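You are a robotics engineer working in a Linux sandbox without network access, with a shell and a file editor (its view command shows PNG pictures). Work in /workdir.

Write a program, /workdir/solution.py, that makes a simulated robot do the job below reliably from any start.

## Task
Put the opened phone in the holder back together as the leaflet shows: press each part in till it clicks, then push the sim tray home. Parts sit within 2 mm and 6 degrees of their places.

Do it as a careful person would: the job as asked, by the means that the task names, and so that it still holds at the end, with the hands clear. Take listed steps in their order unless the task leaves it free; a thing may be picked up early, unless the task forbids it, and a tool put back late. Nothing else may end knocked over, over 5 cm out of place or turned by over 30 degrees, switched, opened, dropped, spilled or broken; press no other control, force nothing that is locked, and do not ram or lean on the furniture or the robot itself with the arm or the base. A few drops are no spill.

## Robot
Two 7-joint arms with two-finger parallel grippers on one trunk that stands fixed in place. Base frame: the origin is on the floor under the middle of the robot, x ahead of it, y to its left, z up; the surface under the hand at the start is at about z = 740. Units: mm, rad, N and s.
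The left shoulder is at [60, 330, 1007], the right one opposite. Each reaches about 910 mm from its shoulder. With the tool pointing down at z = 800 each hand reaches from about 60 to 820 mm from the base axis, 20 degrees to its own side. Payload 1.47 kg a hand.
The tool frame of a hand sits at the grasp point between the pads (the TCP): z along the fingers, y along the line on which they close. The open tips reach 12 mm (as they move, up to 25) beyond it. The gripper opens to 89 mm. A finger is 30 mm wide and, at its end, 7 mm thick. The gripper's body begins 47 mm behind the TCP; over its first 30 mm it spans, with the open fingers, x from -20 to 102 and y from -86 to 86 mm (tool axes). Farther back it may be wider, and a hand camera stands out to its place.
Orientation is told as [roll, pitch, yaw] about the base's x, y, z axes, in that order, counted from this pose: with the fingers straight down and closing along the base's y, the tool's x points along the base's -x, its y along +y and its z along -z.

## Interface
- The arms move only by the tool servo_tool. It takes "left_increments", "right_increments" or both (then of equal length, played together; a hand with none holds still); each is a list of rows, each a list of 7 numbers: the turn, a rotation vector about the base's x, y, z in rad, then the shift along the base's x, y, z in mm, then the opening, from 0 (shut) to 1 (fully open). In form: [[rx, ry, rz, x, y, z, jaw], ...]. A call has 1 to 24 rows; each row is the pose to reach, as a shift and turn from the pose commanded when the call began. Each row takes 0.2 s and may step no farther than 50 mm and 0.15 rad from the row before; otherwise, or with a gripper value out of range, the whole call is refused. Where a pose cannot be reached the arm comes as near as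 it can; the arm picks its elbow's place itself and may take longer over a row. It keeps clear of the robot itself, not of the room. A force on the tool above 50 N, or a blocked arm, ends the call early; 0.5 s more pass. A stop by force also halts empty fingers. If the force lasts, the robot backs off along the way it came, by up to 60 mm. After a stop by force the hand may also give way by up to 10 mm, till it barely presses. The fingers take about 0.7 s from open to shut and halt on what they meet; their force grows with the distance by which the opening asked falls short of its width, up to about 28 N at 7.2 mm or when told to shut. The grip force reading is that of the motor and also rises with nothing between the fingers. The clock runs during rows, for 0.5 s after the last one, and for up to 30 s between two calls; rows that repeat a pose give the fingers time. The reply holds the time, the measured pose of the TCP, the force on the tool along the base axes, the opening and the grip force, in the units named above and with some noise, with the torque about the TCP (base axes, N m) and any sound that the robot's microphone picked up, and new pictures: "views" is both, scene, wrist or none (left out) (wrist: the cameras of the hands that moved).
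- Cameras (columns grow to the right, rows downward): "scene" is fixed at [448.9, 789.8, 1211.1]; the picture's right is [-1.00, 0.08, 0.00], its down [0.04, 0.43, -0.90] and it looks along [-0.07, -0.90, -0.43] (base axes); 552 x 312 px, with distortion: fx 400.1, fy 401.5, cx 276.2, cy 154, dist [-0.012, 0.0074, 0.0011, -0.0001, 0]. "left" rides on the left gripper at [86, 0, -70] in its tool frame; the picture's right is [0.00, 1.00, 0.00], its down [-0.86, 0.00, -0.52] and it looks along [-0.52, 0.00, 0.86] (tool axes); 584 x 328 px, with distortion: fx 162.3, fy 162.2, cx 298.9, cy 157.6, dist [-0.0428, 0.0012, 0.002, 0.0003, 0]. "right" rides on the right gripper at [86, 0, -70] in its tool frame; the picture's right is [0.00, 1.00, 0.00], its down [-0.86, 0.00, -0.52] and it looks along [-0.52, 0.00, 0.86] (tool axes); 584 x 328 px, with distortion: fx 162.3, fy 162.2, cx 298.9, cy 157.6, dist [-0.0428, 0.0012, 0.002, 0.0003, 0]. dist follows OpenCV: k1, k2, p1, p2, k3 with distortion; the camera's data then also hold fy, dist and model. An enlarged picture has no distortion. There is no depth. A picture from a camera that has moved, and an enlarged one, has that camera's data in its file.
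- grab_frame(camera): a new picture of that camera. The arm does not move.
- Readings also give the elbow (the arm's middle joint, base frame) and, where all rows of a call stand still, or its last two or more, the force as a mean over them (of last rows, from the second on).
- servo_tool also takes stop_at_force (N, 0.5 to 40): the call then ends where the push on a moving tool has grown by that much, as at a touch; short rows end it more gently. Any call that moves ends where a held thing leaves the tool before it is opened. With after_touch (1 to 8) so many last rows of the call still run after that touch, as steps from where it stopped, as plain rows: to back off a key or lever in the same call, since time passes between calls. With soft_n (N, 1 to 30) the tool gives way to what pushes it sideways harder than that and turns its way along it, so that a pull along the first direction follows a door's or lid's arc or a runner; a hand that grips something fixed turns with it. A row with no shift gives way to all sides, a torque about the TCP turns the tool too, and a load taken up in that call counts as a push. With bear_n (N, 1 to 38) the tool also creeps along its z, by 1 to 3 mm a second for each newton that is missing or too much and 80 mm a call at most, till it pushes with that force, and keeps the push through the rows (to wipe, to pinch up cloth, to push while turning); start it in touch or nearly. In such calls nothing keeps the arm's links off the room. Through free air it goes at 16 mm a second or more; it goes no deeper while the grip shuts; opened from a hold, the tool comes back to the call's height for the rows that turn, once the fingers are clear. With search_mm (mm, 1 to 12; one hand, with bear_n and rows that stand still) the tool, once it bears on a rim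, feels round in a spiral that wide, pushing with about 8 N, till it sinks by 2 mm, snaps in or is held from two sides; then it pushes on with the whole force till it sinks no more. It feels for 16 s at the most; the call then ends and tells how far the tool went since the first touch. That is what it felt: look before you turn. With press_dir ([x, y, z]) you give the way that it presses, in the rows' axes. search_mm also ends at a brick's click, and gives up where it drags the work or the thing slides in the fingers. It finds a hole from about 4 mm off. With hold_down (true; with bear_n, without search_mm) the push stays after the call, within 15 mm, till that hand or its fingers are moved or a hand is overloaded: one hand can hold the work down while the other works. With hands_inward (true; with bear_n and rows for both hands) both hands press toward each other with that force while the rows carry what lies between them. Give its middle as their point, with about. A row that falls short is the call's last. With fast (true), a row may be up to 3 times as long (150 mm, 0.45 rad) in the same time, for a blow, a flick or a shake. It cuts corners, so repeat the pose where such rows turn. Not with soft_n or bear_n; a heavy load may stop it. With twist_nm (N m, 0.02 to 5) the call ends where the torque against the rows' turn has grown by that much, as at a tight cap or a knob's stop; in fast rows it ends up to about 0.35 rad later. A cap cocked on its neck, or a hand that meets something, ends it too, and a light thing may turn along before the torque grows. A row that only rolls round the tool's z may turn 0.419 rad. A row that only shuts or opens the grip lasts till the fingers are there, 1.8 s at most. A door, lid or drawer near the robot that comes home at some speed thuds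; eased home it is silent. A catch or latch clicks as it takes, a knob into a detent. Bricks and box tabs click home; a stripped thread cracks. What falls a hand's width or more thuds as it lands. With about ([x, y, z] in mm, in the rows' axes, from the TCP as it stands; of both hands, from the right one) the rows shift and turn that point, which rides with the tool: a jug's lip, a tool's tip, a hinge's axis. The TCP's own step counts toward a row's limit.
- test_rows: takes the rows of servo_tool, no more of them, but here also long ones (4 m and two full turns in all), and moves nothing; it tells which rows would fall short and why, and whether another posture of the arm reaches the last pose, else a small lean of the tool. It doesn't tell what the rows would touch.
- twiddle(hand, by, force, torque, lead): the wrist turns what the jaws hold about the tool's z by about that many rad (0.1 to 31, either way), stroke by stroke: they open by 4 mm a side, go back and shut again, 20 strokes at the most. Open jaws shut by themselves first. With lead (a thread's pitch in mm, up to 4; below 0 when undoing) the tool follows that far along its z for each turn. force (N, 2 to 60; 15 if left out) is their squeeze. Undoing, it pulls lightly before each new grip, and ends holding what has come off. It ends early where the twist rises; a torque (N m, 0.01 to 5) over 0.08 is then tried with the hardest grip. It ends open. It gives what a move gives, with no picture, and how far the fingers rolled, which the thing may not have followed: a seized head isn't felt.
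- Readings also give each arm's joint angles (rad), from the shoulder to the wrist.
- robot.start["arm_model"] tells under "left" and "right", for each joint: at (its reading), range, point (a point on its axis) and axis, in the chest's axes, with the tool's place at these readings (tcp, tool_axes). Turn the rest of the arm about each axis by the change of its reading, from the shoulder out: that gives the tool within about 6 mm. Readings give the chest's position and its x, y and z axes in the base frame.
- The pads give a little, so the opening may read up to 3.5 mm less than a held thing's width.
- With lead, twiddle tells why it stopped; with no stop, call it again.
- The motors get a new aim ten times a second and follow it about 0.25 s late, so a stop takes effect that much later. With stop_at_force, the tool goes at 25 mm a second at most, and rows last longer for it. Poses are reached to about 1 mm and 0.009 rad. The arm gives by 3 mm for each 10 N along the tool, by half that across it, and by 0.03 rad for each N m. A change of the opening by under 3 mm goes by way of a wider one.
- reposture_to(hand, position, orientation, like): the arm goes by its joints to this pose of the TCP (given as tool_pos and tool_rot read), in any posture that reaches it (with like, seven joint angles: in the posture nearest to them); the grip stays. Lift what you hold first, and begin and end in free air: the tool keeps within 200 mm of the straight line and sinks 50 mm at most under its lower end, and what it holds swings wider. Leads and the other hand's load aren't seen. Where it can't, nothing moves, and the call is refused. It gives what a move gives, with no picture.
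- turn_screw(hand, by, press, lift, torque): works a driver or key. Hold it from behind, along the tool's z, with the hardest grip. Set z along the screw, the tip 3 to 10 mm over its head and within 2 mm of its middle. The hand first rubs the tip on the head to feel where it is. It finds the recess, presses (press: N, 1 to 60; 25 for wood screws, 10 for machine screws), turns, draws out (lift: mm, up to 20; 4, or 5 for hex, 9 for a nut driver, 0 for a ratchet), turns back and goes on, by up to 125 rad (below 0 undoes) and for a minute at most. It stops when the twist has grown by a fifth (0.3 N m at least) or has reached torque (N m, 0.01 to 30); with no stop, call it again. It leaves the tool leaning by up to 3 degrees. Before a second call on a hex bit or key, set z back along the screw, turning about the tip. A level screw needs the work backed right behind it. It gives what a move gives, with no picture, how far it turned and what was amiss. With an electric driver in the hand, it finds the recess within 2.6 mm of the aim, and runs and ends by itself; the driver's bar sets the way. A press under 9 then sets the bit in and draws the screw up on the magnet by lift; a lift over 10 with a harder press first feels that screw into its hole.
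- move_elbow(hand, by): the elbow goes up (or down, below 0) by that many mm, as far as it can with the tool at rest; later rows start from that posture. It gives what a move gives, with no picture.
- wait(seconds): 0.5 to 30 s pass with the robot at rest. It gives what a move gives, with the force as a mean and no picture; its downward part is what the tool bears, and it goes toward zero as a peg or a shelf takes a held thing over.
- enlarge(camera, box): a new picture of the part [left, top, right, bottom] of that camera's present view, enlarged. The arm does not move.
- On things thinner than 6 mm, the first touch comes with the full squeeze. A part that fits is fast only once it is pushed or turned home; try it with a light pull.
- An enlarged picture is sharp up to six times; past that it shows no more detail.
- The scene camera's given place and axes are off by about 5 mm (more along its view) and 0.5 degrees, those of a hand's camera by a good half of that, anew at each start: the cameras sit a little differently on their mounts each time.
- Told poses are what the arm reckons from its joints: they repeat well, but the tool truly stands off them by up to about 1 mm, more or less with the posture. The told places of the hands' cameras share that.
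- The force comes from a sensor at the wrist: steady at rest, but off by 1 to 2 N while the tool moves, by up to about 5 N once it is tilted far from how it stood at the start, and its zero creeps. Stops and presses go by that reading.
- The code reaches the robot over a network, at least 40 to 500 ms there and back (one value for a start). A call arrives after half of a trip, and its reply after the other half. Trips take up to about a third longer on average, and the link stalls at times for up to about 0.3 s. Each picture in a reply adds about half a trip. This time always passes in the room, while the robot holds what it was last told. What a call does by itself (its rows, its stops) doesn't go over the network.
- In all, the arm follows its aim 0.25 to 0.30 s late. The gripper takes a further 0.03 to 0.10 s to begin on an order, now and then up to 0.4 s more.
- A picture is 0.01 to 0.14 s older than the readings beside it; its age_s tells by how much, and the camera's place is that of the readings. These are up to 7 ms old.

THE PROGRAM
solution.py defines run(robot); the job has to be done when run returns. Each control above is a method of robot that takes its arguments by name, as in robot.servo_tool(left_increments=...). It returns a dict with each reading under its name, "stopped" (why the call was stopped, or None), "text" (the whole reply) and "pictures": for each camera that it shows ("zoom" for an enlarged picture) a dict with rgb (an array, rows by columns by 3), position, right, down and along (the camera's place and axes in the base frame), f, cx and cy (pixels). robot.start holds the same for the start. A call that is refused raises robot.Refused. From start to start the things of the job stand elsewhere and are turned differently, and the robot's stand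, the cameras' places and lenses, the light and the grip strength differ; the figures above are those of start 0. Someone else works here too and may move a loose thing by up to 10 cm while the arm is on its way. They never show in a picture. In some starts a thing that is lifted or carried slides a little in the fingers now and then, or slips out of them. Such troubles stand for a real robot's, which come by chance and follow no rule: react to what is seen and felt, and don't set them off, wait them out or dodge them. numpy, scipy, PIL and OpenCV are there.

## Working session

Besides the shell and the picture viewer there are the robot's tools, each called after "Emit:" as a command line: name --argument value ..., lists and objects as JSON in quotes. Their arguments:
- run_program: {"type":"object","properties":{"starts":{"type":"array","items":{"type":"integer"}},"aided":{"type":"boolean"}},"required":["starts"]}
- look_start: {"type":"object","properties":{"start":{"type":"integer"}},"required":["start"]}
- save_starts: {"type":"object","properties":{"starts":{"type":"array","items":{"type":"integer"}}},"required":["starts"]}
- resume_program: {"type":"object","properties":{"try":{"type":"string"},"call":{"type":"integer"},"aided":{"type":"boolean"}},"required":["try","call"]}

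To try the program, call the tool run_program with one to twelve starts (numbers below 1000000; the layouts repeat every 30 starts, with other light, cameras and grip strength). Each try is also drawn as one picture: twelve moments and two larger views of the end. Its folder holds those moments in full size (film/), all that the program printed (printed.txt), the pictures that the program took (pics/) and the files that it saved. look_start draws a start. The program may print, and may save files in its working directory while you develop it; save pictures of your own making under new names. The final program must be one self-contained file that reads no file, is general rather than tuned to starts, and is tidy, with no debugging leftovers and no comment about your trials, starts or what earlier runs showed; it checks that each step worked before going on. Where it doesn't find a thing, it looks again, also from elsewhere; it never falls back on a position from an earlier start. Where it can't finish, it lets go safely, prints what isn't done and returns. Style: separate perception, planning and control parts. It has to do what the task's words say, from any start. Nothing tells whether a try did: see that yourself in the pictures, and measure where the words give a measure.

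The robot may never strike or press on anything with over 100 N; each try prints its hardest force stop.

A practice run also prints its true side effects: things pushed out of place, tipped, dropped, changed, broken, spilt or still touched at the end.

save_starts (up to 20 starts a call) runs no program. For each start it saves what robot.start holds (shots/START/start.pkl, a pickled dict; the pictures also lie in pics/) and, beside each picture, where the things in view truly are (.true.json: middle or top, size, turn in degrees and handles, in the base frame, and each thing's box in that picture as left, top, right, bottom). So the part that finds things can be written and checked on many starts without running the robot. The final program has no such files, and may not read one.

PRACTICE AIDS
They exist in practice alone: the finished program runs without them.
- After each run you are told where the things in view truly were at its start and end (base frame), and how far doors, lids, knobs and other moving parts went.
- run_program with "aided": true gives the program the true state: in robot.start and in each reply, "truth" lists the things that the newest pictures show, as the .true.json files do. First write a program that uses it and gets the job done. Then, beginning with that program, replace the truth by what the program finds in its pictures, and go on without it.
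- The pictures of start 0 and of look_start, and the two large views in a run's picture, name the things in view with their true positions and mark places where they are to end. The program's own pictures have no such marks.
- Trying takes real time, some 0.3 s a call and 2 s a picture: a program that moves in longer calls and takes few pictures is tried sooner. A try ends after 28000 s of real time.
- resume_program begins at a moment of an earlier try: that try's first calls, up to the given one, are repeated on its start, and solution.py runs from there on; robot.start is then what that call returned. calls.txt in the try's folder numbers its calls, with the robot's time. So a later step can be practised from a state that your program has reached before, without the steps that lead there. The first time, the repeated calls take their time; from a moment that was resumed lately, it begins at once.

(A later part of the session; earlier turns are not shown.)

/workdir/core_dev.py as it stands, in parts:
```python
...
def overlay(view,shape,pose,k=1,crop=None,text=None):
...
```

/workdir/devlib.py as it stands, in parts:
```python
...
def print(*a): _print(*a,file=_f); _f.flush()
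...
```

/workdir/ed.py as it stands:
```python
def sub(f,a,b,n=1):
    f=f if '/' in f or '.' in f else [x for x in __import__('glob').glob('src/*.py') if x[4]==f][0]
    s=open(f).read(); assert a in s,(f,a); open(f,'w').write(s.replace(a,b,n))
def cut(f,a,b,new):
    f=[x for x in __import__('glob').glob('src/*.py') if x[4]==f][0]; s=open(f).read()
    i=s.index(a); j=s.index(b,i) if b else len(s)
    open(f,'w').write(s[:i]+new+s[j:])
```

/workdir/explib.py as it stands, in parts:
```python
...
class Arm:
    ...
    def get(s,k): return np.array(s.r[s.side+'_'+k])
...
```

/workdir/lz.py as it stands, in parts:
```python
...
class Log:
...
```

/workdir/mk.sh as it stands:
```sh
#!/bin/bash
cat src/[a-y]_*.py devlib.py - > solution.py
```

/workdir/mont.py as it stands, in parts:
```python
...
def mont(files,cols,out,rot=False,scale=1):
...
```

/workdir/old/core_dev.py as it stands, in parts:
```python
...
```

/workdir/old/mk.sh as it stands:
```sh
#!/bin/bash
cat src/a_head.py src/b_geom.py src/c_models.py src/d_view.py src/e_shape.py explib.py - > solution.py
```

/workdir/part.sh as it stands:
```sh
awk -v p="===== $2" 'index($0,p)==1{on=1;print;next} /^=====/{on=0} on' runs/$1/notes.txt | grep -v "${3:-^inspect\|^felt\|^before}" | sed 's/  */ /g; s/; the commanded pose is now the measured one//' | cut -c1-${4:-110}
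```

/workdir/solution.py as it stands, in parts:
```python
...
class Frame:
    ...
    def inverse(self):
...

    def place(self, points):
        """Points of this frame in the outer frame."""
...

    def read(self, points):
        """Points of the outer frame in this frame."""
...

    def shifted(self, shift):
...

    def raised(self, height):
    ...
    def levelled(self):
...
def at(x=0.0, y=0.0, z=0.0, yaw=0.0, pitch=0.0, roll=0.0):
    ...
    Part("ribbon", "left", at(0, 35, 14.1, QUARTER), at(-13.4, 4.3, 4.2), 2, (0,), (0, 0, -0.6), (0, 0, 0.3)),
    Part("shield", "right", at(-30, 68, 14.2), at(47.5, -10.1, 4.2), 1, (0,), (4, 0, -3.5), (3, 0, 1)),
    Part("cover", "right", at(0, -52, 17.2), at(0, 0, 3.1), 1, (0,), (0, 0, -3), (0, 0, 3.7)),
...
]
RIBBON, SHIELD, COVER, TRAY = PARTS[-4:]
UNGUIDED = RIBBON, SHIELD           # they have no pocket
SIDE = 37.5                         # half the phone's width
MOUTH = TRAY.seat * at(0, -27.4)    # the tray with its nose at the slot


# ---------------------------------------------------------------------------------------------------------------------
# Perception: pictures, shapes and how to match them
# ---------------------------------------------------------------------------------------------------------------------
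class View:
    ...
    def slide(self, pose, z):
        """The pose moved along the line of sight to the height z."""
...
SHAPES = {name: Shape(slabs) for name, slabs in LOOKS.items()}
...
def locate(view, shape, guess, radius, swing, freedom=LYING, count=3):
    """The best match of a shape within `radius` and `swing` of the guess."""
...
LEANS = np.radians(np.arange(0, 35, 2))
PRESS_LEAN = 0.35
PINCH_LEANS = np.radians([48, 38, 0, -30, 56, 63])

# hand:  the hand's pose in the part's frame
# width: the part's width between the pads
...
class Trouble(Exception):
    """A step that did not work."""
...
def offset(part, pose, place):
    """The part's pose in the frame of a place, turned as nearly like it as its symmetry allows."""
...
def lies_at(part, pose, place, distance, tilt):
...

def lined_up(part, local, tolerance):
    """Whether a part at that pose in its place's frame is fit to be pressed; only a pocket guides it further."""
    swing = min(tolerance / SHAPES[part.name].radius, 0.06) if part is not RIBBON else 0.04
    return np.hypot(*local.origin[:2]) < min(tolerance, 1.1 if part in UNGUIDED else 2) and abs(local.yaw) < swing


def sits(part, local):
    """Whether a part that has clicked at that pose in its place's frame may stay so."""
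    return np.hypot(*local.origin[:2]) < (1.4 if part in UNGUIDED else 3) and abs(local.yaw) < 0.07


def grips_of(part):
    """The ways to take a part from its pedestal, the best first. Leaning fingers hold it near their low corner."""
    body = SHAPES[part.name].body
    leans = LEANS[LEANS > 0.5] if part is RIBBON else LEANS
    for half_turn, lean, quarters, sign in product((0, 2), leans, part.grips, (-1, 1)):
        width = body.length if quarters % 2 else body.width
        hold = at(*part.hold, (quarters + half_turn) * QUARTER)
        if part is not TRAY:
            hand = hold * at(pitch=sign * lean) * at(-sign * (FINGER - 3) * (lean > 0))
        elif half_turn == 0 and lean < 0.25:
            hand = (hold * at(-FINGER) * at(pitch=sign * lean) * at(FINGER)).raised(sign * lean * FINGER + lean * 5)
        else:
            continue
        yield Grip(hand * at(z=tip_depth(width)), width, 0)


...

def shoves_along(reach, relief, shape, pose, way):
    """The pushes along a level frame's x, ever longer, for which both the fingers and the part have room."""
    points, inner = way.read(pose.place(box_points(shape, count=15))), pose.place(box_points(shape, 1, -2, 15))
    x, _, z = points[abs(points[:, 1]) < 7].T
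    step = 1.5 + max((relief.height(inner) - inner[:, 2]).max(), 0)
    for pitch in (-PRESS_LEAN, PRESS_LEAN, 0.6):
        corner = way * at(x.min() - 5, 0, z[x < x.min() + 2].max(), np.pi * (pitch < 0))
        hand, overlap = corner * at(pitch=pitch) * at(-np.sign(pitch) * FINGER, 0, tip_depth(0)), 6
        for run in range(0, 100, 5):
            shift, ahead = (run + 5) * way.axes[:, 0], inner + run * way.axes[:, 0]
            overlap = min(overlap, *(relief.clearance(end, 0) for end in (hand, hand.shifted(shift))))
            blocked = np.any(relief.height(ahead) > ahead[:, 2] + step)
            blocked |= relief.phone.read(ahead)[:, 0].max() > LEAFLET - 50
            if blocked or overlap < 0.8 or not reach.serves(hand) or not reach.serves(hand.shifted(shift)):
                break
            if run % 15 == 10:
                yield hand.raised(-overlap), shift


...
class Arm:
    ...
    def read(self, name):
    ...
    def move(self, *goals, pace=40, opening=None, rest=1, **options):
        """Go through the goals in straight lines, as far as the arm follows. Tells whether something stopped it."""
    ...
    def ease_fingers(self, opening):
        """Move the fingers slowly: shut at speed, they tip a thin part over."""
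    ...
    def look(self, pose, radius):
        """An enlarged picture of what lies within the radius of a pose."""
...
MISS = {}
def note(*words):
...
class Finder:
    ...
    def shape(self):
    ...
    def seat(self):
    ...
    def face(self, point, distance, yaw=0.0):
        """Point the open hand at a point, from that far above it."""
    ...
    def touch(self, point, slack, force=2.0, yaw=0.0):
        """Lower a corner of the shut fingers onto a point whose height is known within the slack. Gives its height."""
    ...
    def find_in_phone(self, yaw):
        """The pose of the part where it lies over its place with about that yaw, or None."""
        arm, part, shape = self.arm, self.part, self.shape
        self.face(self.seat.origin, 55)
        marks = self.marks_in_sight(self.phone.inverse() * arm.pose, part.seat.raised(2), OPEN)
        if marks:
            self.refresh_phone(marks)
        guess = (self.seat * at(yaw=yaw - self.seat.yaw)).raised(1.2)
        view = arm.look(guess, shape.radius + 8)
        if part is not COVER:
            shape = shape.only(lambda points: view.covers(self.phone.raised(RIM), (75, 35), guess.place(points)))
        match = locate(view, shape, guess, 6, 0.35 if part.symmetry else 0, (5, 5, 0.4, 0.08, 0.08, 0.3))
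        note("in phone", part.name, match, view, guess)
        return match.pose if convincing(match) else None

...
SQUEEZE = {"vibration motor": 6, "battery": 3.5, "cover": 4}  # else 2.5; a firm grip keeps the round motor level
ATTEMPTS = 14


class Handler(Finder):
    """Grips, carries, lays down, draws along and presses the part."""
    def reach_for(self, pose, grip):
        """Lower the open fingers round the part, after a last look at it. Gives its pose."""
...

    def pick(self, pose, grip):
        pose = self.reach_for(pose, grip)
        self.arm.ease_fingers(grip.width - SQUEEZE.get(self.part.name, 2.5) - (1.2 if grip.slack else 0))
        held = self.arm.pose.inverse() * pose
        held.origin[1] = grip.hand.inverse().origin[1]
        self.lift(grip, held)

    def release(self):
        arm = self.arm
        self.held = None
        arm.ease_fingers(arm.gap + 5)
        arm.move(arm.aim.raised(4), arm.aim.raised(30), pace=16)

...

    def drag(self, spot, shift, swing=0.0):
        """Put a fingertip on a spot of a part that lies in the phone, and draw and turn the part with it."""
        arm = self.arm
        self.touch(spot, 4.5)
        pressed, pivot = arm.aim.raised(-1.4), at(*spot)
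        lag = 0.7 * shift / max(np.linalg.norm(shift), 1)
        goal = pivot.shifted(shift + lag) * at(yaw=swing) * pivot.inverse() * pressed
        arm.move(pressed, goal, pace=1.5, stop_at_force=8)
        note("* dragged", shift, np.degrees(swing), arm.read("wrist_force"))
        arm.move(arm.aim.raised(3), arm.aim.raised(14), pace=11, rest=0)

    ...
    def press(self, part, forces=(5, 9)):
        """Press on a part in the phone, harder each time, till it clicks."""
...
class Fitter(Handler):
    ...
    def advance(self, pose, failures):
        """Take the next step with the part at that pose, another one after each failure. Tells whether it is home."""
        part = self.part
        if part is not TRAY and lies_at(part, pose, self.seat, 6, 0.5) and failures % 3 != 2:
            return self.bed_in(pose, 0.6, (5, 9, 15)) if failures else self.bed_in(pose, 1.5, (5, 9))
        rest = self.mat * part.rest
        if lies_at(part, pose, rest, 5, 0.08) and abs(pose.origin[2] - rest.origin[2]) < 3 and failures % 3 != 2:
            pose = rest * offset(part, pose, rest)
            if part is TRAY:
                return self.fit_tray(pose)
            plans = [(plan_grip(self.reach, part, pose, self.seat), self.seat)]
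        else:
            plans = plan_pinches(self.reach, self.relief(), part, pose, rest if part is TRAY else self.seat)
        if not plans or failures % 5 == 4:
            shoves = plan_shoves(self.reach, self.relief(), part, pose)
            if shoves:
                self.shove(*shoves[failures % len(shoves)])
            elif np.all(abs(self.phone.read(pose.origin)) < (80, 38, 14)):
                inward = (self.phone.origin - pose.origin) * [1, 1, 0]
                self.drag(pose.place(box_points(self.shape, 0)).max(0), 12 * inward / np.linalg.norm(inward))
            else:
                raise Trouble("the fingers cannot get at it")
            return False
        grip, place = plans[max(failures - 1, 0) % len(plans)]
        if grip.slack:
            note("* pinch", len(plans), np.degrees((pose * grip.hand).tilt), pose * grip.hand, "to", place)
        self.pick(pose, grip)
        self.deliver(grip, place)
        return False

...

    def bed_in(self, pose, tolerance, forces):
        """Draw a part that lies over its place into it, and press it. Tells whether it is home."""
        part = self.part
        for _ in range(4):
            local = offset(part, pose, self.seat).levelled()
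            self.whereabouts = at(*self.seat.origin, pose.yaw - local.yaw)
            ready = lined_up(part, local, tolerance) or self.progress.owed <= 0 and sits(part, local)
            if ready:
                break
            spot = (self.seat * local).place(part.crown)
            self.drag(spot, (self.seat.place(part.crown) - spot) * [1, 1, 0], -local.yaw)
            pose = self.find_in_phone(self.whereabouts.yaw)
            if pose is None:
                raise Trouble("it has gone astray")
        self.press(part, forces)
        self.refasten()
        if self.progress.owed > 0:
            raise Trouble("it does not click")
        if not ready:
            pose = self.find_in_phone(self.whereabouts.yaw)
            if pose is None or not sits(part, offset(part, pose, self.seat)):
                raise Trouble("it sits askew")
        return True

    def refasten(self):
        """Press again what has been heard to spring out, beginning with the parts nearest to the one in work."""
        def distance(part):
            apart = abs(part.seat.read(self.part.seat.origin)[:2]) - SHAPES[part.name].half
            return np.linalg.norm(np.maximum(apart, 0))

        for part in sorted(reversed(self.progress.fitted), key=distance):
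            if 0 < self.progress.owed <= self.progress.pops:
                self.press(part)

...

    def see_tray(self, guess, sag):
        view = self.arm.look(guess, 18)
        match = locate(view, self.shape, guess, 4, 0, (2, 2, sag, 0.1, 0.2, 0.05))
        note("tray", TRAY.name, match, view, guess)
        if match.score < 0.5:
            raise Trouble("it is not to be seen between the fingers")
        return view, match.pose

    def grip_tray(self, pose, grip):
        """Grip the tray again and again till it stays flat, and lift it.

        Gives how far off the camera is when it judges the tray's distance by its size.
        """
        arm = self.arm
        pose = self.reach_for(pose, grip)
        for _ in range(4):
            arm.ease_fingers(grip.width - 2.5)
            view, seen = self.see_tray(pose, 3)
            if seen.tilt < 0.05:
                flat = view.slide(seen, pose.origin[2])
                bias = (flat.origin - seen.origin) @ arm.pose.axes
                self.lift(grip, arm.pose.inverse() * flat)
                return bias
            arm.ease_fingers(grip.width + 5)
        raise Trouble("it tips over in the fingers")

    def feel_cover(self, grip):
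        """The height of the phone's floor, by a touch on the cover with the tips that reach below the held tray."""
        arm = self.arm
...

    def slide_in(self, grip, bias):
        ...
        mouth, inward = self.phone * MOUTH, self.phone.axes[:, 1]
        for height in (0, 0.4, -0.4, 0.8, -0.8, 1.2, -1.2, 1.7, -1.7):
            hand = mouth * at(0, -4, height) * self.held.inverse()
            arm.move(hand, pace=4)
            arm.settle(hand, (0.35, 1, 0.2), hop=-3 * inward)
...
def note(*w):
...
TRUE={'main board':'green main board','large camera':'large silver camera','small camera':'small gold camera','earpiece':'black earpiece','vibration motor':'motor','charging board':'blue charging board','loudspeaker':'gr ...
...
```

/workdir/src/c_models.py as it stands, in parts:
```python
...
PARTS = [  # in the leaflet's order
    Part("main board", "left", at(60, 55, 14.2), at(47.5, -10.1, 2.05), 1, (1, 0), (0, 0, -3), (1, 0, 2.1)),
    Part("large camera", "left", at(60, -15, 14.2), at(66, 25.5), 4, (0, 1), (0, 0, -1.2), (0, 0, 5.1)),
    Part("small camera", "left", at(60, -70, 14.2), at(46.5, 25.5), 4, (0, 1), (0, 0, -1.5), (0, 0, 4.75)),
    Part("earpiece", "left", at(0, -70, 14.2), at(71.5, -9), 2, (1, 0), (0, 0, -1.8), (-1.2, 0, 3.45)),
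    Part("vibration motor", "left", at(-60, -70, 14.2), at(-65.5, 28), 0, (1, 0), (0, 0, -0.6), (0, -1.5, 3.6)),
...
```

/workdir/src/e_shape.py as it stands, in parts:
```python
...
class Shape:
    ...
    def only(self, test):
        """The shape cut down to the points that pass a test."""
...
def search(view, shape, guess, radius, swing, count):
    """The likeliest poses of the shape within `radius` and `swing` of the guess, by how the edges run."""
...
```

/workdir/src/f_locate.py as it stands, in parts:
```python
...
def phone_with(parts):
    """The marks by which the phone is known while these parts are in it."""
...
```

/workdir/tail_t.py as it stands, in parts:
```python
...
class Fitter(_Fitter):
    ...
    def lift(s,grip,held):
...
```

```bash
cd /workdir; python land.py cover 046 042 | cut -c1-150; python land.py shield 046 | cut -c1-150; for s in 122 143; do ./part.sh 046_start$s cover; done
```

```text
046_start12 lean 0.0 hand [-0.0, 0.2, -0.8, 0.8, 0.2, 0.0] drop 1.26 [0.24, -0.1] -> [-0.5, -0.4, 0.2, 0.1, 0.1, 0.1]  s0.99 c0.94 #118
046_start122 lean 0.0 hand [-0.2, 0.9, -1.5, 0.1, -0.3, 0.2] drop 3.81 [0.4, -0.37] -> [-0.1, -1.2, 0.4, -0.3, 0.0, -0.2]  s1.00 c0.90 #80
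046_start128 lean 0.0 hand [-0.1, -0.2, -0.4, -0.6, -0.1, -0.1] drop 3.15 [0.05, 0.33] -> [0.1, -0.8, 0.7, -0.1, 0.2, -0.2]  s0.98 c0.92 #76
046_start129 lean 0.0 hand [0.1, -0.6, -0.1, -0.5, 0.1, -0.0] drop 1.74 [0.3, 0.02] -> [0.4, -0.8, 0.1, -0.0, 0.2, -0.2]  s0.95 c0.90 #76
046_start130 lean 0.0 hand [0.1, 0.5, -0.0, 0.3, 0.2, -0.4] drop 5.67 [0.0, -0.28] -> [-0.0, -0.8, -0.1, -0.0, 0.2, -0.1]  s0.98 c0.90 #73
046_start138 lean 0.0 hand [0.3, 0.1, -0.8, 0.8, -0.1, -0.1] drop 3.55 [0.19, -0.16] -> [-0.2, -0.3, 0.4, -0.1, 0.1, -0.1]  s1.00 c0.91 #76
046_start140 lean 0.0 hand [-0.7, 0.6, -0.8, 0.1, -0.2, -0.2] drop 2.14 [-0.1, -0.26] -> [-0.4, 0.2, -0.0, -0.1, 0.1, 0.2]  s0.99 c0.91 #72
046_start142 lean 0.0 hand [-0.2, -0.6, -0.4, -0.4, -0.2, -0.1] drop 2.08 [0.22, -0.19] -> [-1.0, -0.3, -0.5, -0.2, 0.2, -0.4]  s0.99 c0.89 #107
046_start143 lean 0.0 hand [0.1, -0.2, -0.4, 0.4, 0.0, 0.1] drop 3.13 [-0.07, -0.32] -> [-0.6, -0.4, 0.9, -0.1, 0.2, 0.0]  s0.99 c0.89 #73
046_start146 lean 2.0 hand [-0.2, -0.5, -0.3, 0.2, -0.0, -0.1] drop 0.93 [-0.01, 0.01] -> [-0.4, -0.1, -0.4, 0.0, -0.0, -0.2]  s0.97 c0.90 #72
042_start121 lean 0.0 hand [0.5, -0.7, -0.6, -1.0, -0.2, -0.0] drop 1.58 [0.04, 0.32] -> [0.4, -0.5, 0.3, -0.2, 0.0, 0.0]  s1.00 c0.90 #79
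042_start124 lean 0.0 hand [0.2, -0.2, -0.8, -0.7, 0.0, -0.2] drop 2.97 [-0.11, -0.09] -> [-0.3, -1.2, 0.4, -0.1, -0.0, 0.0]  s1.00 c0.93 #66
042_start127 lean 0.0 hand [-0.5, 0.5, -0.0, 1.6, -0.3, 0.5] drop 4.18 [0.23, 0.08] -> [-0.0, -1.4, 0.6, -0.3, 0.1, -0.1]  s1.00 c0.88 #65
042_start139 lean 0.0 hand [0.1, -0.5, 0.1, -2.1, 0.2, -0.0] drop 3.27 [0.1, -0.23] -> [2.5, -0.9, 0.2, -0.6, 1.0, -0.0]  s0.93 c0.88 #65
046_start122 lean 0.0 hand [-0.5, 0.5, -0.3, 0.1, 0.4, 0.1] drop 5.51 [0.01, -0.35] -> [-0.4, 0.5, 0.5, -0.1, 0.1, 0.2]  s0.89 c1.00 #74
046_start128 lean 0.0 hand [-0.5, -1.0, 0.3, -0.6, -0.5, -0.3] drop 5.43 [-0.16, -0.22] -> [-0.6, -0.3, 0.7, -0.1, -0.1, -0.0]  s0.92 c1.00 #70
046_start129 lean 0.0 hand [-0.2, -0.8, 0.8, -2.6, 0.5, 0.0] drop 5.91 [-0.88, 0.49] -> [-0.6, -0.1, 0.9, -0.1, 0.1, -0.3]  s0.83 c1.00 #70
046_start130 lean 0.0 hand [0.5, 0.4, 0.0, 1.3, -0.1, -0.3] drop 6.14 [-0.12, -0.34] -> [-0.9, 0.1, 0.9, -0.0, 0.0, -0.1]  s0.72 c1.00 #67
046_start138 lean 0.0 hand [-0.4, -0.7, 0.1, -0.1, 1.0, -0.4] drop 5.34 [0.18, -0.1] -> [-0.2, 0.4, 0.2, -0.0, -0.1, 1.2]  s0.88 c1.00 #70
046_start140 lean 0.0 hand [0.5, 0.5, 0.8, 3.9, -0.7, 0.0] drop 7.79 [0.32, 0.23] -> [-0.8, -0.3, 0.7, -0.1, -0.2, 0.2]  s0.88 c1.00 #66
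046_start142 lean 0.0 hand [-0.1, -0.8, 1.0, -3.0, -0.2, -0.0] drop 5.76 [-0.22, 0.05] -> [-1.1, -0.3, 1.1, -0.1, -0.2, -0.9]  s0.83 c1.00 #101
046_start143 lean 0.0 hand [-0.1, -0.2, 0.1, -0.9, -0.1, 0.2] drop 5.64 [-0.61, 0.1] -> [-1.1, -0.2, 1.1, -0.0, 0.1, -0.7]  s0.90 c1.00 #67
046_start146 lean 0.0 hand [-0.2, -0.5, -0.5, -0.1, -0.3, -0.4] drop 5.23 [0.16, -0.12] -> [-1.0, 0.3, 0.9, 0.1, 0.1, -0.2]  s0.83 c1.00 #66
===== cover 834/539s
overview cover #76
grip 74.80 10.7 0
approach cover [-0.2 0.9 -0.8 -0.1 -0.1 0.2] s0.74 c0.78 [0.06 0.62 0.39] #78
in hand cover [-0.2 0.9 -1.5 0.1 -0.3 0.2] s0.86 c0.91 #79
down True [ 0.3 -0.97 -0. ] 2.91
down True [-0.4 0.93 -0. ] 5.20
down True [ 0.4 0.03 -0. ] 4.01
down True [ 0.4 -0.37 -0. ] 3.81
in phone cover [-0.1 -1.2 0.4 -0.3 0. -0.2] s1.00 c0.90 #80
press 3 2.30 1
 ! heard: snap
press 5 1.20 0
===== cover 824/520s
overview cover #69
grip 74.90 10.6 0
approach cover [-1.2 0.4 -0.3 -0. -0. -0.1] s0.75 c0.82 [-0.03 0.51 0.27] #71
in hand cover [ 0.1 -0.2 -0.4 0.4 0. 0.1] s0.86 c0.93 #72
down True [ 0.93 -0.02 -0. ] 2.22
down True [-0.07 -0.32 -0. ] 3.13
in phone cover [-0.6 -0.4 0.9 -0.1 0.2 0. ] s0.99 c0.89 #73
press 3 2.44 1
 ! heard: snap
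press 5 1.44 0
```

```bash
cd /workdir; python - <<'EOF'
import glob,collections,numpy as np,re
R=collections.defaultdict(lambda:collections.defaultdict(list))
for d in sorted(glob.glob('runs/046*')):
    for l in open(d+'/notes.txt'):
        if l.startswith('====='): part=l[6:].rsplit(' ',1)[0]
        if l.startswith('press'):
            w=l.split(); R[part][(w[1],w[3])].append(float(w[2]))
        if l.startswith('in phone'):
            R[part]['vis'].append([float(x) for x in re.search(r'\[([^\]]*)\]',l)[1].split()][:3])
        if l.startswith('felt'): R[part]['felt-seen'].append(float(l.split()[1])-float(l.split()[3]))
for p,r in R.items():
    print(p.ljust(16),' '.join('%s n%d %s(%.1f)'%(k,len(v),np.round(np.median(v,0),1),np.std(v,0).max()) for k,v in r.items()))
EOF
```

```text
main board       felt-seen n10 0.2(0.2) vis n10 [-0.2  0.2  0.4](0.3) ('3', '0') n10 0.5(0.3)
large camera     felt-seen n10 0.5(0.2) vis n11 [0.5 0.2 0.1](0.3) ('3', '0') n10 0.5(0.2)
small camera     felt-seen n10 0.6(0.2) vis n10 [0.5 0.2 0.1](0.2) ('3', '0') n10 0.6(0.3)
earpiece         felt-seen n10 1.0(0.4) vis n17 [-0.3  0.1  0.1](1.0) ('3', '0') n10 0.3(0.3) ('3', '1') n2 2.5(0.3) ('5', '1') n2 2.5(0.3) ('9', '1') n2 2.6(0.2) ('15', '1') n1 2.2(0.0)
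vibration motor  felt-seen n10 0.0(0.2) vis n17 [ 0.1 -0.1  0. ](1.8) ('3', '0') n10 0.3(0.3)
charging board   felt-seen n10 -0.1(0.4) vis n10 [ 0.2 -0.1  0.2](0.3) ('3', '0') n10 -0.0(0.3)
loudspeaker      felt-seen n10 0.6(0.2) vis n10 [ 0.  -0.2  0.6](0.4) ('3', '0') n10 0.5(0.4)
battery          felt-seen n10 0.7(0.6) vis n11 [ 1.2 -0.1 -0.7](0.7) ('3', '0') n10 0.1(0.3)
ribbon           felt-seen n10 0.3(0.3) vis n14 [0.2 0.2 0.1](1.0) ('3', '0') n10 0.8(0.2)
shield           felt-seen n10 0.2(0.3) vis n10 [-0.7 -0.2  0.9](0.3) ('3', '0') n10 1.2(0.4)
cover            felt-seen n10 0.7(0.2) vis n10 [-0.3 -0.4  0.2](0.4) ('3', '1') n5 2.3(0.2) ('5', '0') n5 1.1(0.2) ('3', '0') n5 1.2(0.6)
sim tray         felt-seen n10 -0.3(0.2)
```

```bash
cd /workdir; cat core_dev.py; grep -a "approach\|in phone" runs/046_start130/notes.txt | tail -12 | cut -c1-120
```

```text
import os,glob,pickle,sys
_d=os.path.dirname(os.path.abspath(__file__))
for f in sorted(glob.glob(_d+'/src/[a-z]_*.py')): exec(compile(open(f).read(),f,'exec'))
np.set_printoptions(precision=2,suppress=True,linewidth=170)
MOUNT0={'left':np.array([3.051,-0.077,6.457,-2.145e-3,0.687e-3,-1.403e-3]),'right':np.array([1.776,-0.923,1.54,-1.965e-3,-0.168e-3,3.888e-3])}
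PHONE0={'left':at(460.21,-49.77,770.24,0.001),'right':at(460.03,-51.04,770.3,0.0)}
def overlay(view,shape,pose,k=1,crop=None,text=None):
    im=cv2.resize(np.clip(view.image[...,::-1],0,255).astype(np.uint8),None,fx=k,fy=k,interpolation=cv2.INTER_CUBIC)
    if pose is not None:
        px=(view.project(pose.place(shape.edges(pose.read(view.camera.origin))))+0.5)*k-0.5
        for p in px:
            if abs(p).max()<1e4: cv2.circle(im,tuple(int(round(a*16)) for a in p),12,(0,0,255),-1,cv2.LINE_AA,4)
        if crop:
            c=px.mean(0); im=cv2.getRectSubPix(im,crop,(float(round(c[0])),float(round(c[1]))))
    im=im[::-1,::-1].copy()
    if text: cv2.putText(im,text,(4,16),0,0.55,(0,255,255),2)
    return im
from mont import mont
approach battery [ 0.3  0.1 -0.2 -0.1  0.   0.1] s0.64 c0.94 [-0.01  0.6   0.6 ] #50
approach battery [ 0.   0.4 -0.  -0.   0.  -0.1] s0.67 c0.95 [-0.02  0.57  0.63] #52
in phone battery [ 1.3  0.2 -0.7 -0.1  1.1 -0.2] s0.92 c0.99 #53
approach ribbon [ 0.1  0.  -0.  -0.2  0.2 -0. ] s0.62 c0.96 [0.26 0.56 0.51] #57
approach ribbon [ 0.  -0.3 -0.1 -0.   0.  -0. ] s0.72 c0.98 [0.1  0.78 0.74] #59
in phone ribbon [ 0.5  0.5  0.1 -0.3 -0.1  0. ] s0.89 c0.99 #60
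approach shield [ 0.6  0.3 -0.9  0.  -0.1  0. ] s0.69 c0.86 [0.01 0.68 0.5 ] #64
approach shield [-0.3 -0.3  0.   0.  -0.1  0.2] s0.67 c0.91 [0.07 0.69 0.51] #66
in phone shield [-0.9  0.1  0.9 -0.   0.  -0.1] s0.72 c1.00 #67
approach cover [-0.4  0.5  0.4 -0.1 -0.  -0.3] s0.76 c0.79 [0.3  0.45 0.12] #71
in phone cover [-0.  -0.8 -0.1 -0.   0.2 -0.1] s0.98 c0.90 #73
approach sim tray [ 0.3 -0.8 -0.3  0.1  0.   0.2] s0.96 c0.90 [-0.01  0.65  0.42] #79
```

```bash
cd /workdir; cat > t9.py <<'EOF'
from lz import *
L=Log('046_start130'); ims=[]
for i in (57,64,66,71):
    e=L[i]; sh=phone_with(PARTS[:e['n']]); keep={tuple(np.round(p,3)) for p in e['shown']}
    sh=sh.only(lambda P:np.array([tuple(np.round(p,3)) in keep for p in P]) if len(P)==len(sh.points) else np.ones(len(P),bool))
    ims.append(overlay(e['view'],sh,e['pose'],k=1.5,text=str(i)))
mont(ims,2,'pics/a.png',scale=.9)
EOF
python t9.py
```

```text
(no output)
```

View /workdir/pics/a.png

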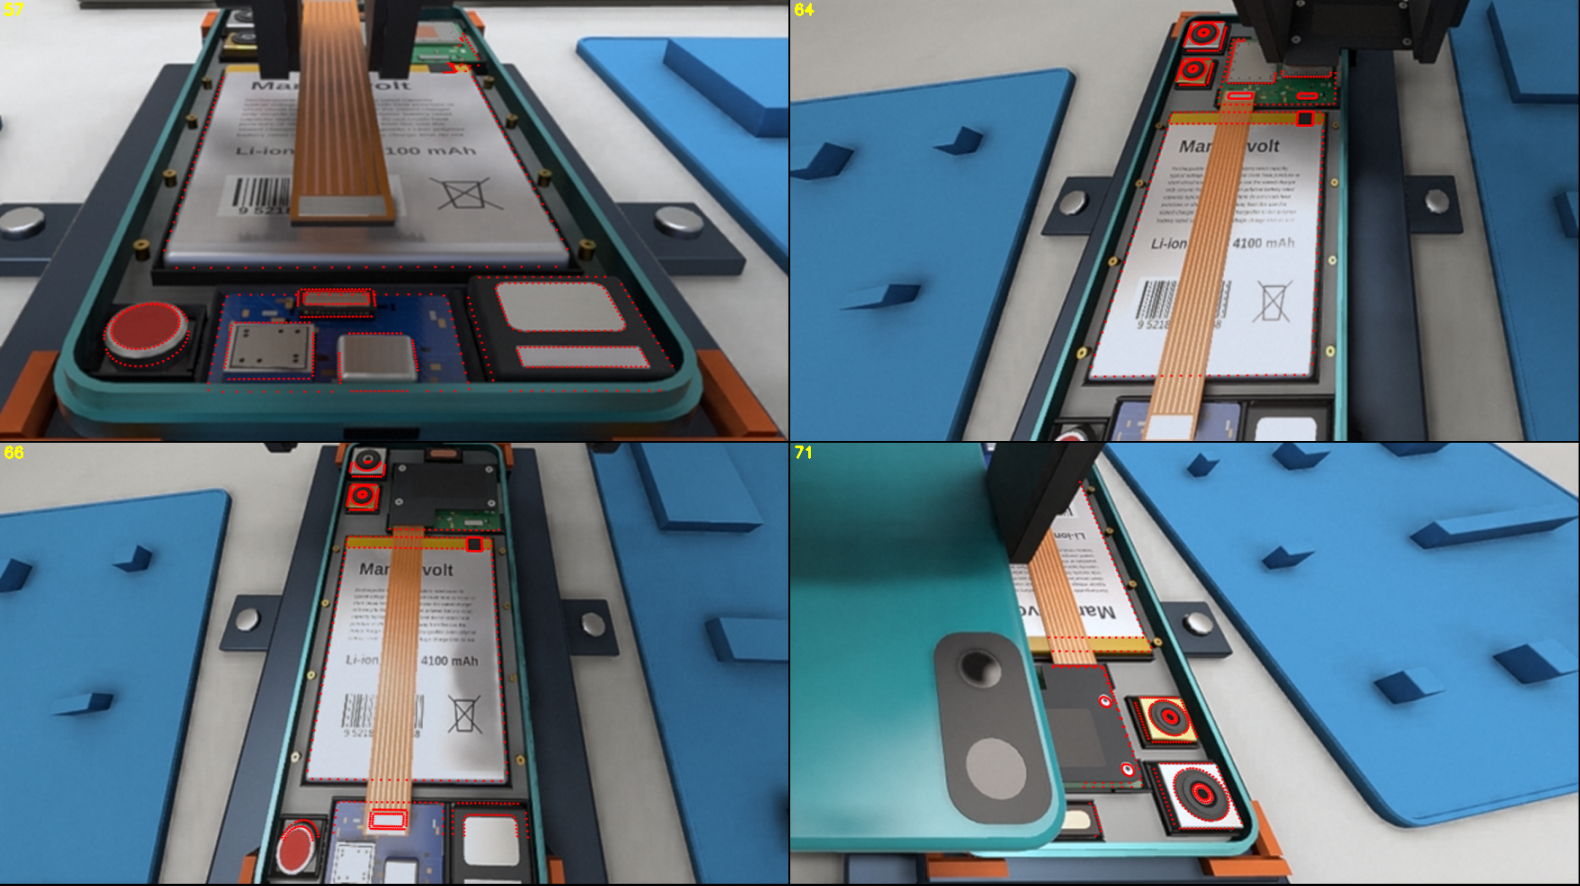

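```bash
cd /workdir
python - <<'EOF'
from ed import *
sub('c','''RIBBON, SHIELD, COVER, TRAY = PARTS[-4:]
UNGUIDED = RIBBON, SHIELD           # they have no pocket
''','''MOTOR, (RIBBON, SHIELD, COVER, TRAY) = PARTS[4], PARTS[-4:]
''')
sub('c','''MOUTH = TRAY.seat * at(0, -27.4)    # the tray with its nose at the slot
''','''MOUTH = TRAY.seat * at(0, -27.4)    # the tray with its nose at the slot

# Parts with no pocket to guide them, and how far from the crown a finger can rest on them without clicking them in.
UNGUIDED = {RIBBON: (36, 0, 0), SHIELD: (0, 18, 0), COVER: (65, 0, 0)}
''')
sub('c','at(47.5, -10.1, 4.2), 1, (0,), (4, 0, -3.5)','at(47.5, -10.1, 4.8), 1, (0,), (4, 0, -3.5)')
cut('g','def lined_up','def grips_of','''def lined_up(part, local, tolerance):
    """Whether a part at that pose in its place's frame is fit to be pressed; only a pocket guides it further."""
    swing = min(tolerance / SHAPES[part.name].radius, 0.06) if part is not RIBBON else 0.04
    return np.hypot(*local.origin[:2]) < (1.2 if part in UNGUIDED else tolerance) and abs(local.yaw) < swing


def sits(part, local):
    """Whether a part may stay at that pose in its place's frame, once it has clicked."""
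    return np.hypot(*local.origin[:2]) < (1.5 if part in UNGUIDED else 3) and abs(local.yaw) < 0.07


def plan_drag(part, local):
    """The spot by which a part at that pose in its place's frame is drawn home, and the spot's shift."""
    spots = part.crown + np.outer((1, -1), UNGUIDED.get(part, (0, 0, 0)))
    shifts = (spots - local.place(spots)) * [1, 1, 0]
    farther = np.linalg.norm(shifts, axis=1).argmax()
    return local.place(spots[farther]), shifts[farther]


''')
sub('i','''        guess = (self.seat * at(yaw=yaw - self.seat.yaw)).raised(1.2)
        view = arm.look(guess, shape.radius + 8)
''','''        guess = (self.seat * at(yaw=yaw - self.seat.yaw)).raised(1.2 if self.progress.owed > 0 else 0.2)
        view = arm.look(guess, shape.radius + NEAR)
''')
sub('i','''        match = locate(view, shape, guess, 6, 0.35 if part.symmetry else 0, (5, 5, 0.4, 0.08, 0.08, 0.3))''',
'''        match = locate(view, shape, guess, NEAR, 0.35 if part.symmetry else 0, (9, 9, 0.25, 0.1, 0.1, 0.3), 4)''')
sub('i','"""The pose of the part where it lies over its place with about that yaw, or None."""','"""The pose of the part where it lies near its place with about that yaw, or None."""')
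sub('g','''PRESS_LEAN = 0.35
''','''PRESS_LEAN = 0.35
NEAR = 12.0    # from how far off a part is drawn into its place
GIVE = 0.36    # how far the arm gives for each newton that it presses with
''')
cut('j','    def pick(self','    def release','''    def see_gripped(self, guess, sag):
        """A picture of the part between the fingers, and its pose there."""
        view = self.arm.look(guess, self.shape.radius + 3)
        match = locate(view, self.shape, guess, 4, 0, (2, 2, sag, 0.1, 0.2, 0.05))
        note("gripped", self.part.name, match, view, guess)
        if match.score < 0.5:
            raise Trouble("it is not to be seen between the fingers")
        return view, match.pose

    def shut_flat(self, pose, grip):
        """Shut the fingers on the part, again and again till it does not tip. Gives its picture and its pose."""
        for _ in range(6):
            self.arm.ease_fingers(grip.width - SQUEEZE.get(self.part.name, 2.5))
            view, seen = self.see_gripped(pose, 3)
            if abs(seen.axes[:, 2] @ self.arm.pose.axes[:, 1]) < 0.045:
                return view, seen
            self.arm.ease_fingers(grip.width + 4)
        raise Trouble("it tips over in the fingers")

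    def pick(self, pose, grip):
        pose = self.reach_for(pose, grip)
        if self.part is MOTOR and not grip.slack:  # held tipped, it would be flung aside when let go
            self.shut_flat(pose, grip)
        else:
            self.arm.ease_fingers(grip.width - SQUEEZE.get(self.part.name, 2.5) - (1.2 if grip.slack else 0))
        held = self.arm.pose.inverse() * pose
        held.origin[1] = grip.hand.inverse().origin[1]
        self.lift(grip, held)

''')
cut('j','    def see_tray','    def feel_cover','''    def grip_tray(self, pose, grip):
        """Grip the tray flat and lift it. Gives how far off the camera is when it judges its distance by its size."""
        pose = self.reach_for(pose, grip)
        view, seen = self.shut_flat(pose, grip)
        flat = view.slide(seen, pose.origin[2])
        bias = (flat.origin - seen.origin) @ self.arm.pose.axes
        self.lift(grip, self.arm.pose.inverse() * flat)
        return bias

''')
sub('j','self.see_tray(','self.see_gripped(')
cut('j','    def drag(self','    def shove','''    def drag(self, spot, shift, swing=0.0, force=4.0):
        """Bear with a fingertip on a spot of a part that lies in the phone, and draw and turn the part with it."""
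        arm = self.arm
        self.touch(spot, 4.5)
        pressed, pivot = arm.aim.raised(-GIVE * force), at(*spot)
        lag = (0.4 + 0.07 * force) * shift / max(np.linalg.norm(shift), 1)
        goal = pivot.shifted(shift + lag) * at(yaw=swing) * pivot.inverse() * pressed
        arm.move(pressed, goal, pace=1.5, stop_at_force=force + 6)
        note("* dragged", force, shift, np.degrees(swing), arm.read("wrist_force"), bool(arm.reply["stopped"]))
        arm.move(arm.aim.raised(2 + GIVE * force), arm.aim.raised(14 + GIVE * force), pace=12, rest=0)

''')
cut('j','    def bed_in','    def refasten','''    def draw_in(self, pose, tolerance):
        """Draw a part that lies near its place into it. One that has clicked in askew takes a harder finger."""
        part = self.part
        for force in (4, 4, 7, 7, None):
            local, fast = offset(part, pose, self.seat).levelled(), self.progress.owed <= 0
            self.whereabouts = at(*self.seat.origin, pose.yaw - local.yaw)
            if lined_up(part, local, tolerance) or sits(part, local) and (fast or not force):
                return
            if force:
                spot, shift = plan_drag(part, local)
                self.drag(self.seat.place(spot), self.seat.axes @ shift, -local.yaw, force * (3 if fast else 1))
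                pose = self.find_in_phone(self.whereabouts.yaw)
                if pose is None:
                    raise Trouble("it has gone astray")
        raise Trouble("it does not slide into its place")

    def bed_in(self, pose, tolerance, forces):
        """Draw the part into its place and press it till it clicks."""
        part = self.part
        self.draw_in(pose, tolerance)
        self.press(part, forces)
        self.refasten()
        if self.progress.owed > 0:
            raise Trouble("it does not click")
        if part in UNGUIDED:
            pose = self.find_in_phone(self.whereabouts.yaw)
            if pose is None or not sits(part, offset(part, pose, self.seat)):
                raise Trouble("it sits askew")

''')
sub('j','''        if part is not TRAY and lies_at(part, pose, self.seat, 6, 0.5) and failures % 3 != 2:
            return self.bed_in(pose, 0.6, (5, 9, 15)) if failures else self.bed_in(pose, 1.5, (5, 9))
''','''        if part is not TRAY and lies_at(part, pose, self.seat, NEAR, 0.6) and failures % 3 != 2:
            self.bed_in(pose, *((0.6, (5, 9, 15)) if failures else (1.5, (5, 9))))
            return True
''')
sub('j','''        for height in (0, 0.4, -0.4, 0.8, -0.8, 1.2, -1.2, 1.7, -1.7):
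            hand = mouth * at(0, -4, height) * self.held.inverse()
''','''        for aside, height in SLOT_SEARCH:
            hand = mouth * at(aside, -4, height) * self.held.inverse()
''')
sub('j','''ATTEMPTS = 14
''','''ATTEMPTS = 14
SLOT_SEARCH = sorted(product((0, 1.1, -1.1), (0, 0.4, -0.4, 0.8, -0.8, 1.3, -1.3)),  # along the phone, and up
                     key=lambda step: np.hypot(0.7 * step[0], step[1]))
''')
EOF
cat > tail_e.py <<'EOF'
# per-start trouble: MISS on several parts, some latched askew on purpose
import random
LATCH=[]
_F2=Fitter
class Fitter(_F2):
    def draw_in(s,pose,tol):
        if s.part.name in LATCH:
            LATCH.remove(s.part.name); s.whereabouts=at(*s.seat.origin,pose.yaw-offset(s.part,pose,s.seat).yaw); s.press(s.part); pose=s.find_in_phone(s.whereabouts.yaw)
            note('* latched',s.progress.owed)
        try: super().draw_in(pose,tol)
        finally:
            if s.part in UNGUIDED:
                s.face(s.seat.origin,55); r=s.arm.robot.grab_frame(camera=s.arm.side).get('truth',[])
                g=lambda n:next((np.array(t['centre']+[t['yaw']]) for t in r if n in t['name']),np.full(4,np.nan))
                note('* true',g(TRUE[s.part.name])-g('opened teal phone')-[*s.part.seat.origin[:2],0,0])
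_run2=run
def run(robot):
    rnd=random.Random(int(robot.start['pictures']['left']['rgb'].astype(int).sum()))
    def off(lo,hi):
        a=rnd.uniform(0,6.28); r=rnd.uniform(lo,hi); return r*np.cos(a),r*np.sin(a)
    sg=lambda:rnd.choice((-1,1))
    a=rnd.uniform(-1.9,0.3); r=rnd.uniform(5,10)
    MISS.update({'vibration motor':(r*np.cos(a),r*np.sin(a)),'ribbon':(*off(0,2.5),0,sg()*rnd.uniform(.1,.25)),'shield':(*off(2,3),0,sg()*.06),'cover':off(2,3.2)})
    for n in ('ribbon','shield','cover'):
        if rnd.random()<.45: LATCH.append(n)
    note('* MISS',*(np.array(v) for v in MISS.values()),LATCH)
    _run2(robot)
EOF
(cat tail_t.py tail_e.py; echo "LIMIT=1300; ATTEMPTS=6; ONLY=['main board','vibration motor','charging board','battery','ribbon','shield','cover']") | ./mk.sh; python -c "
import os; os.chdir('/tmp'); exec(open('/workdir/solution.py').read()); _print(SLOT_SEARCH)"
```

```text
[(0, 0), (0, 0.4), (0, -0.4), (1.1, 0), (-1.1, 0), (0, 0.8), (0, -0.8), (1.1, 0.4), (1.1, -0.4), (-1.1, 0.4), (-1.1, -0.4), (1.1, 0.8), (1.1, -0.8), (-1.1, 0.8), (-1.1, -0.8), (0, 1.3), (0, -1.3), (1.1, 1.3), (1.1, -1.3), (-1.1, 1.3), (-1.1, -1.3)]
```

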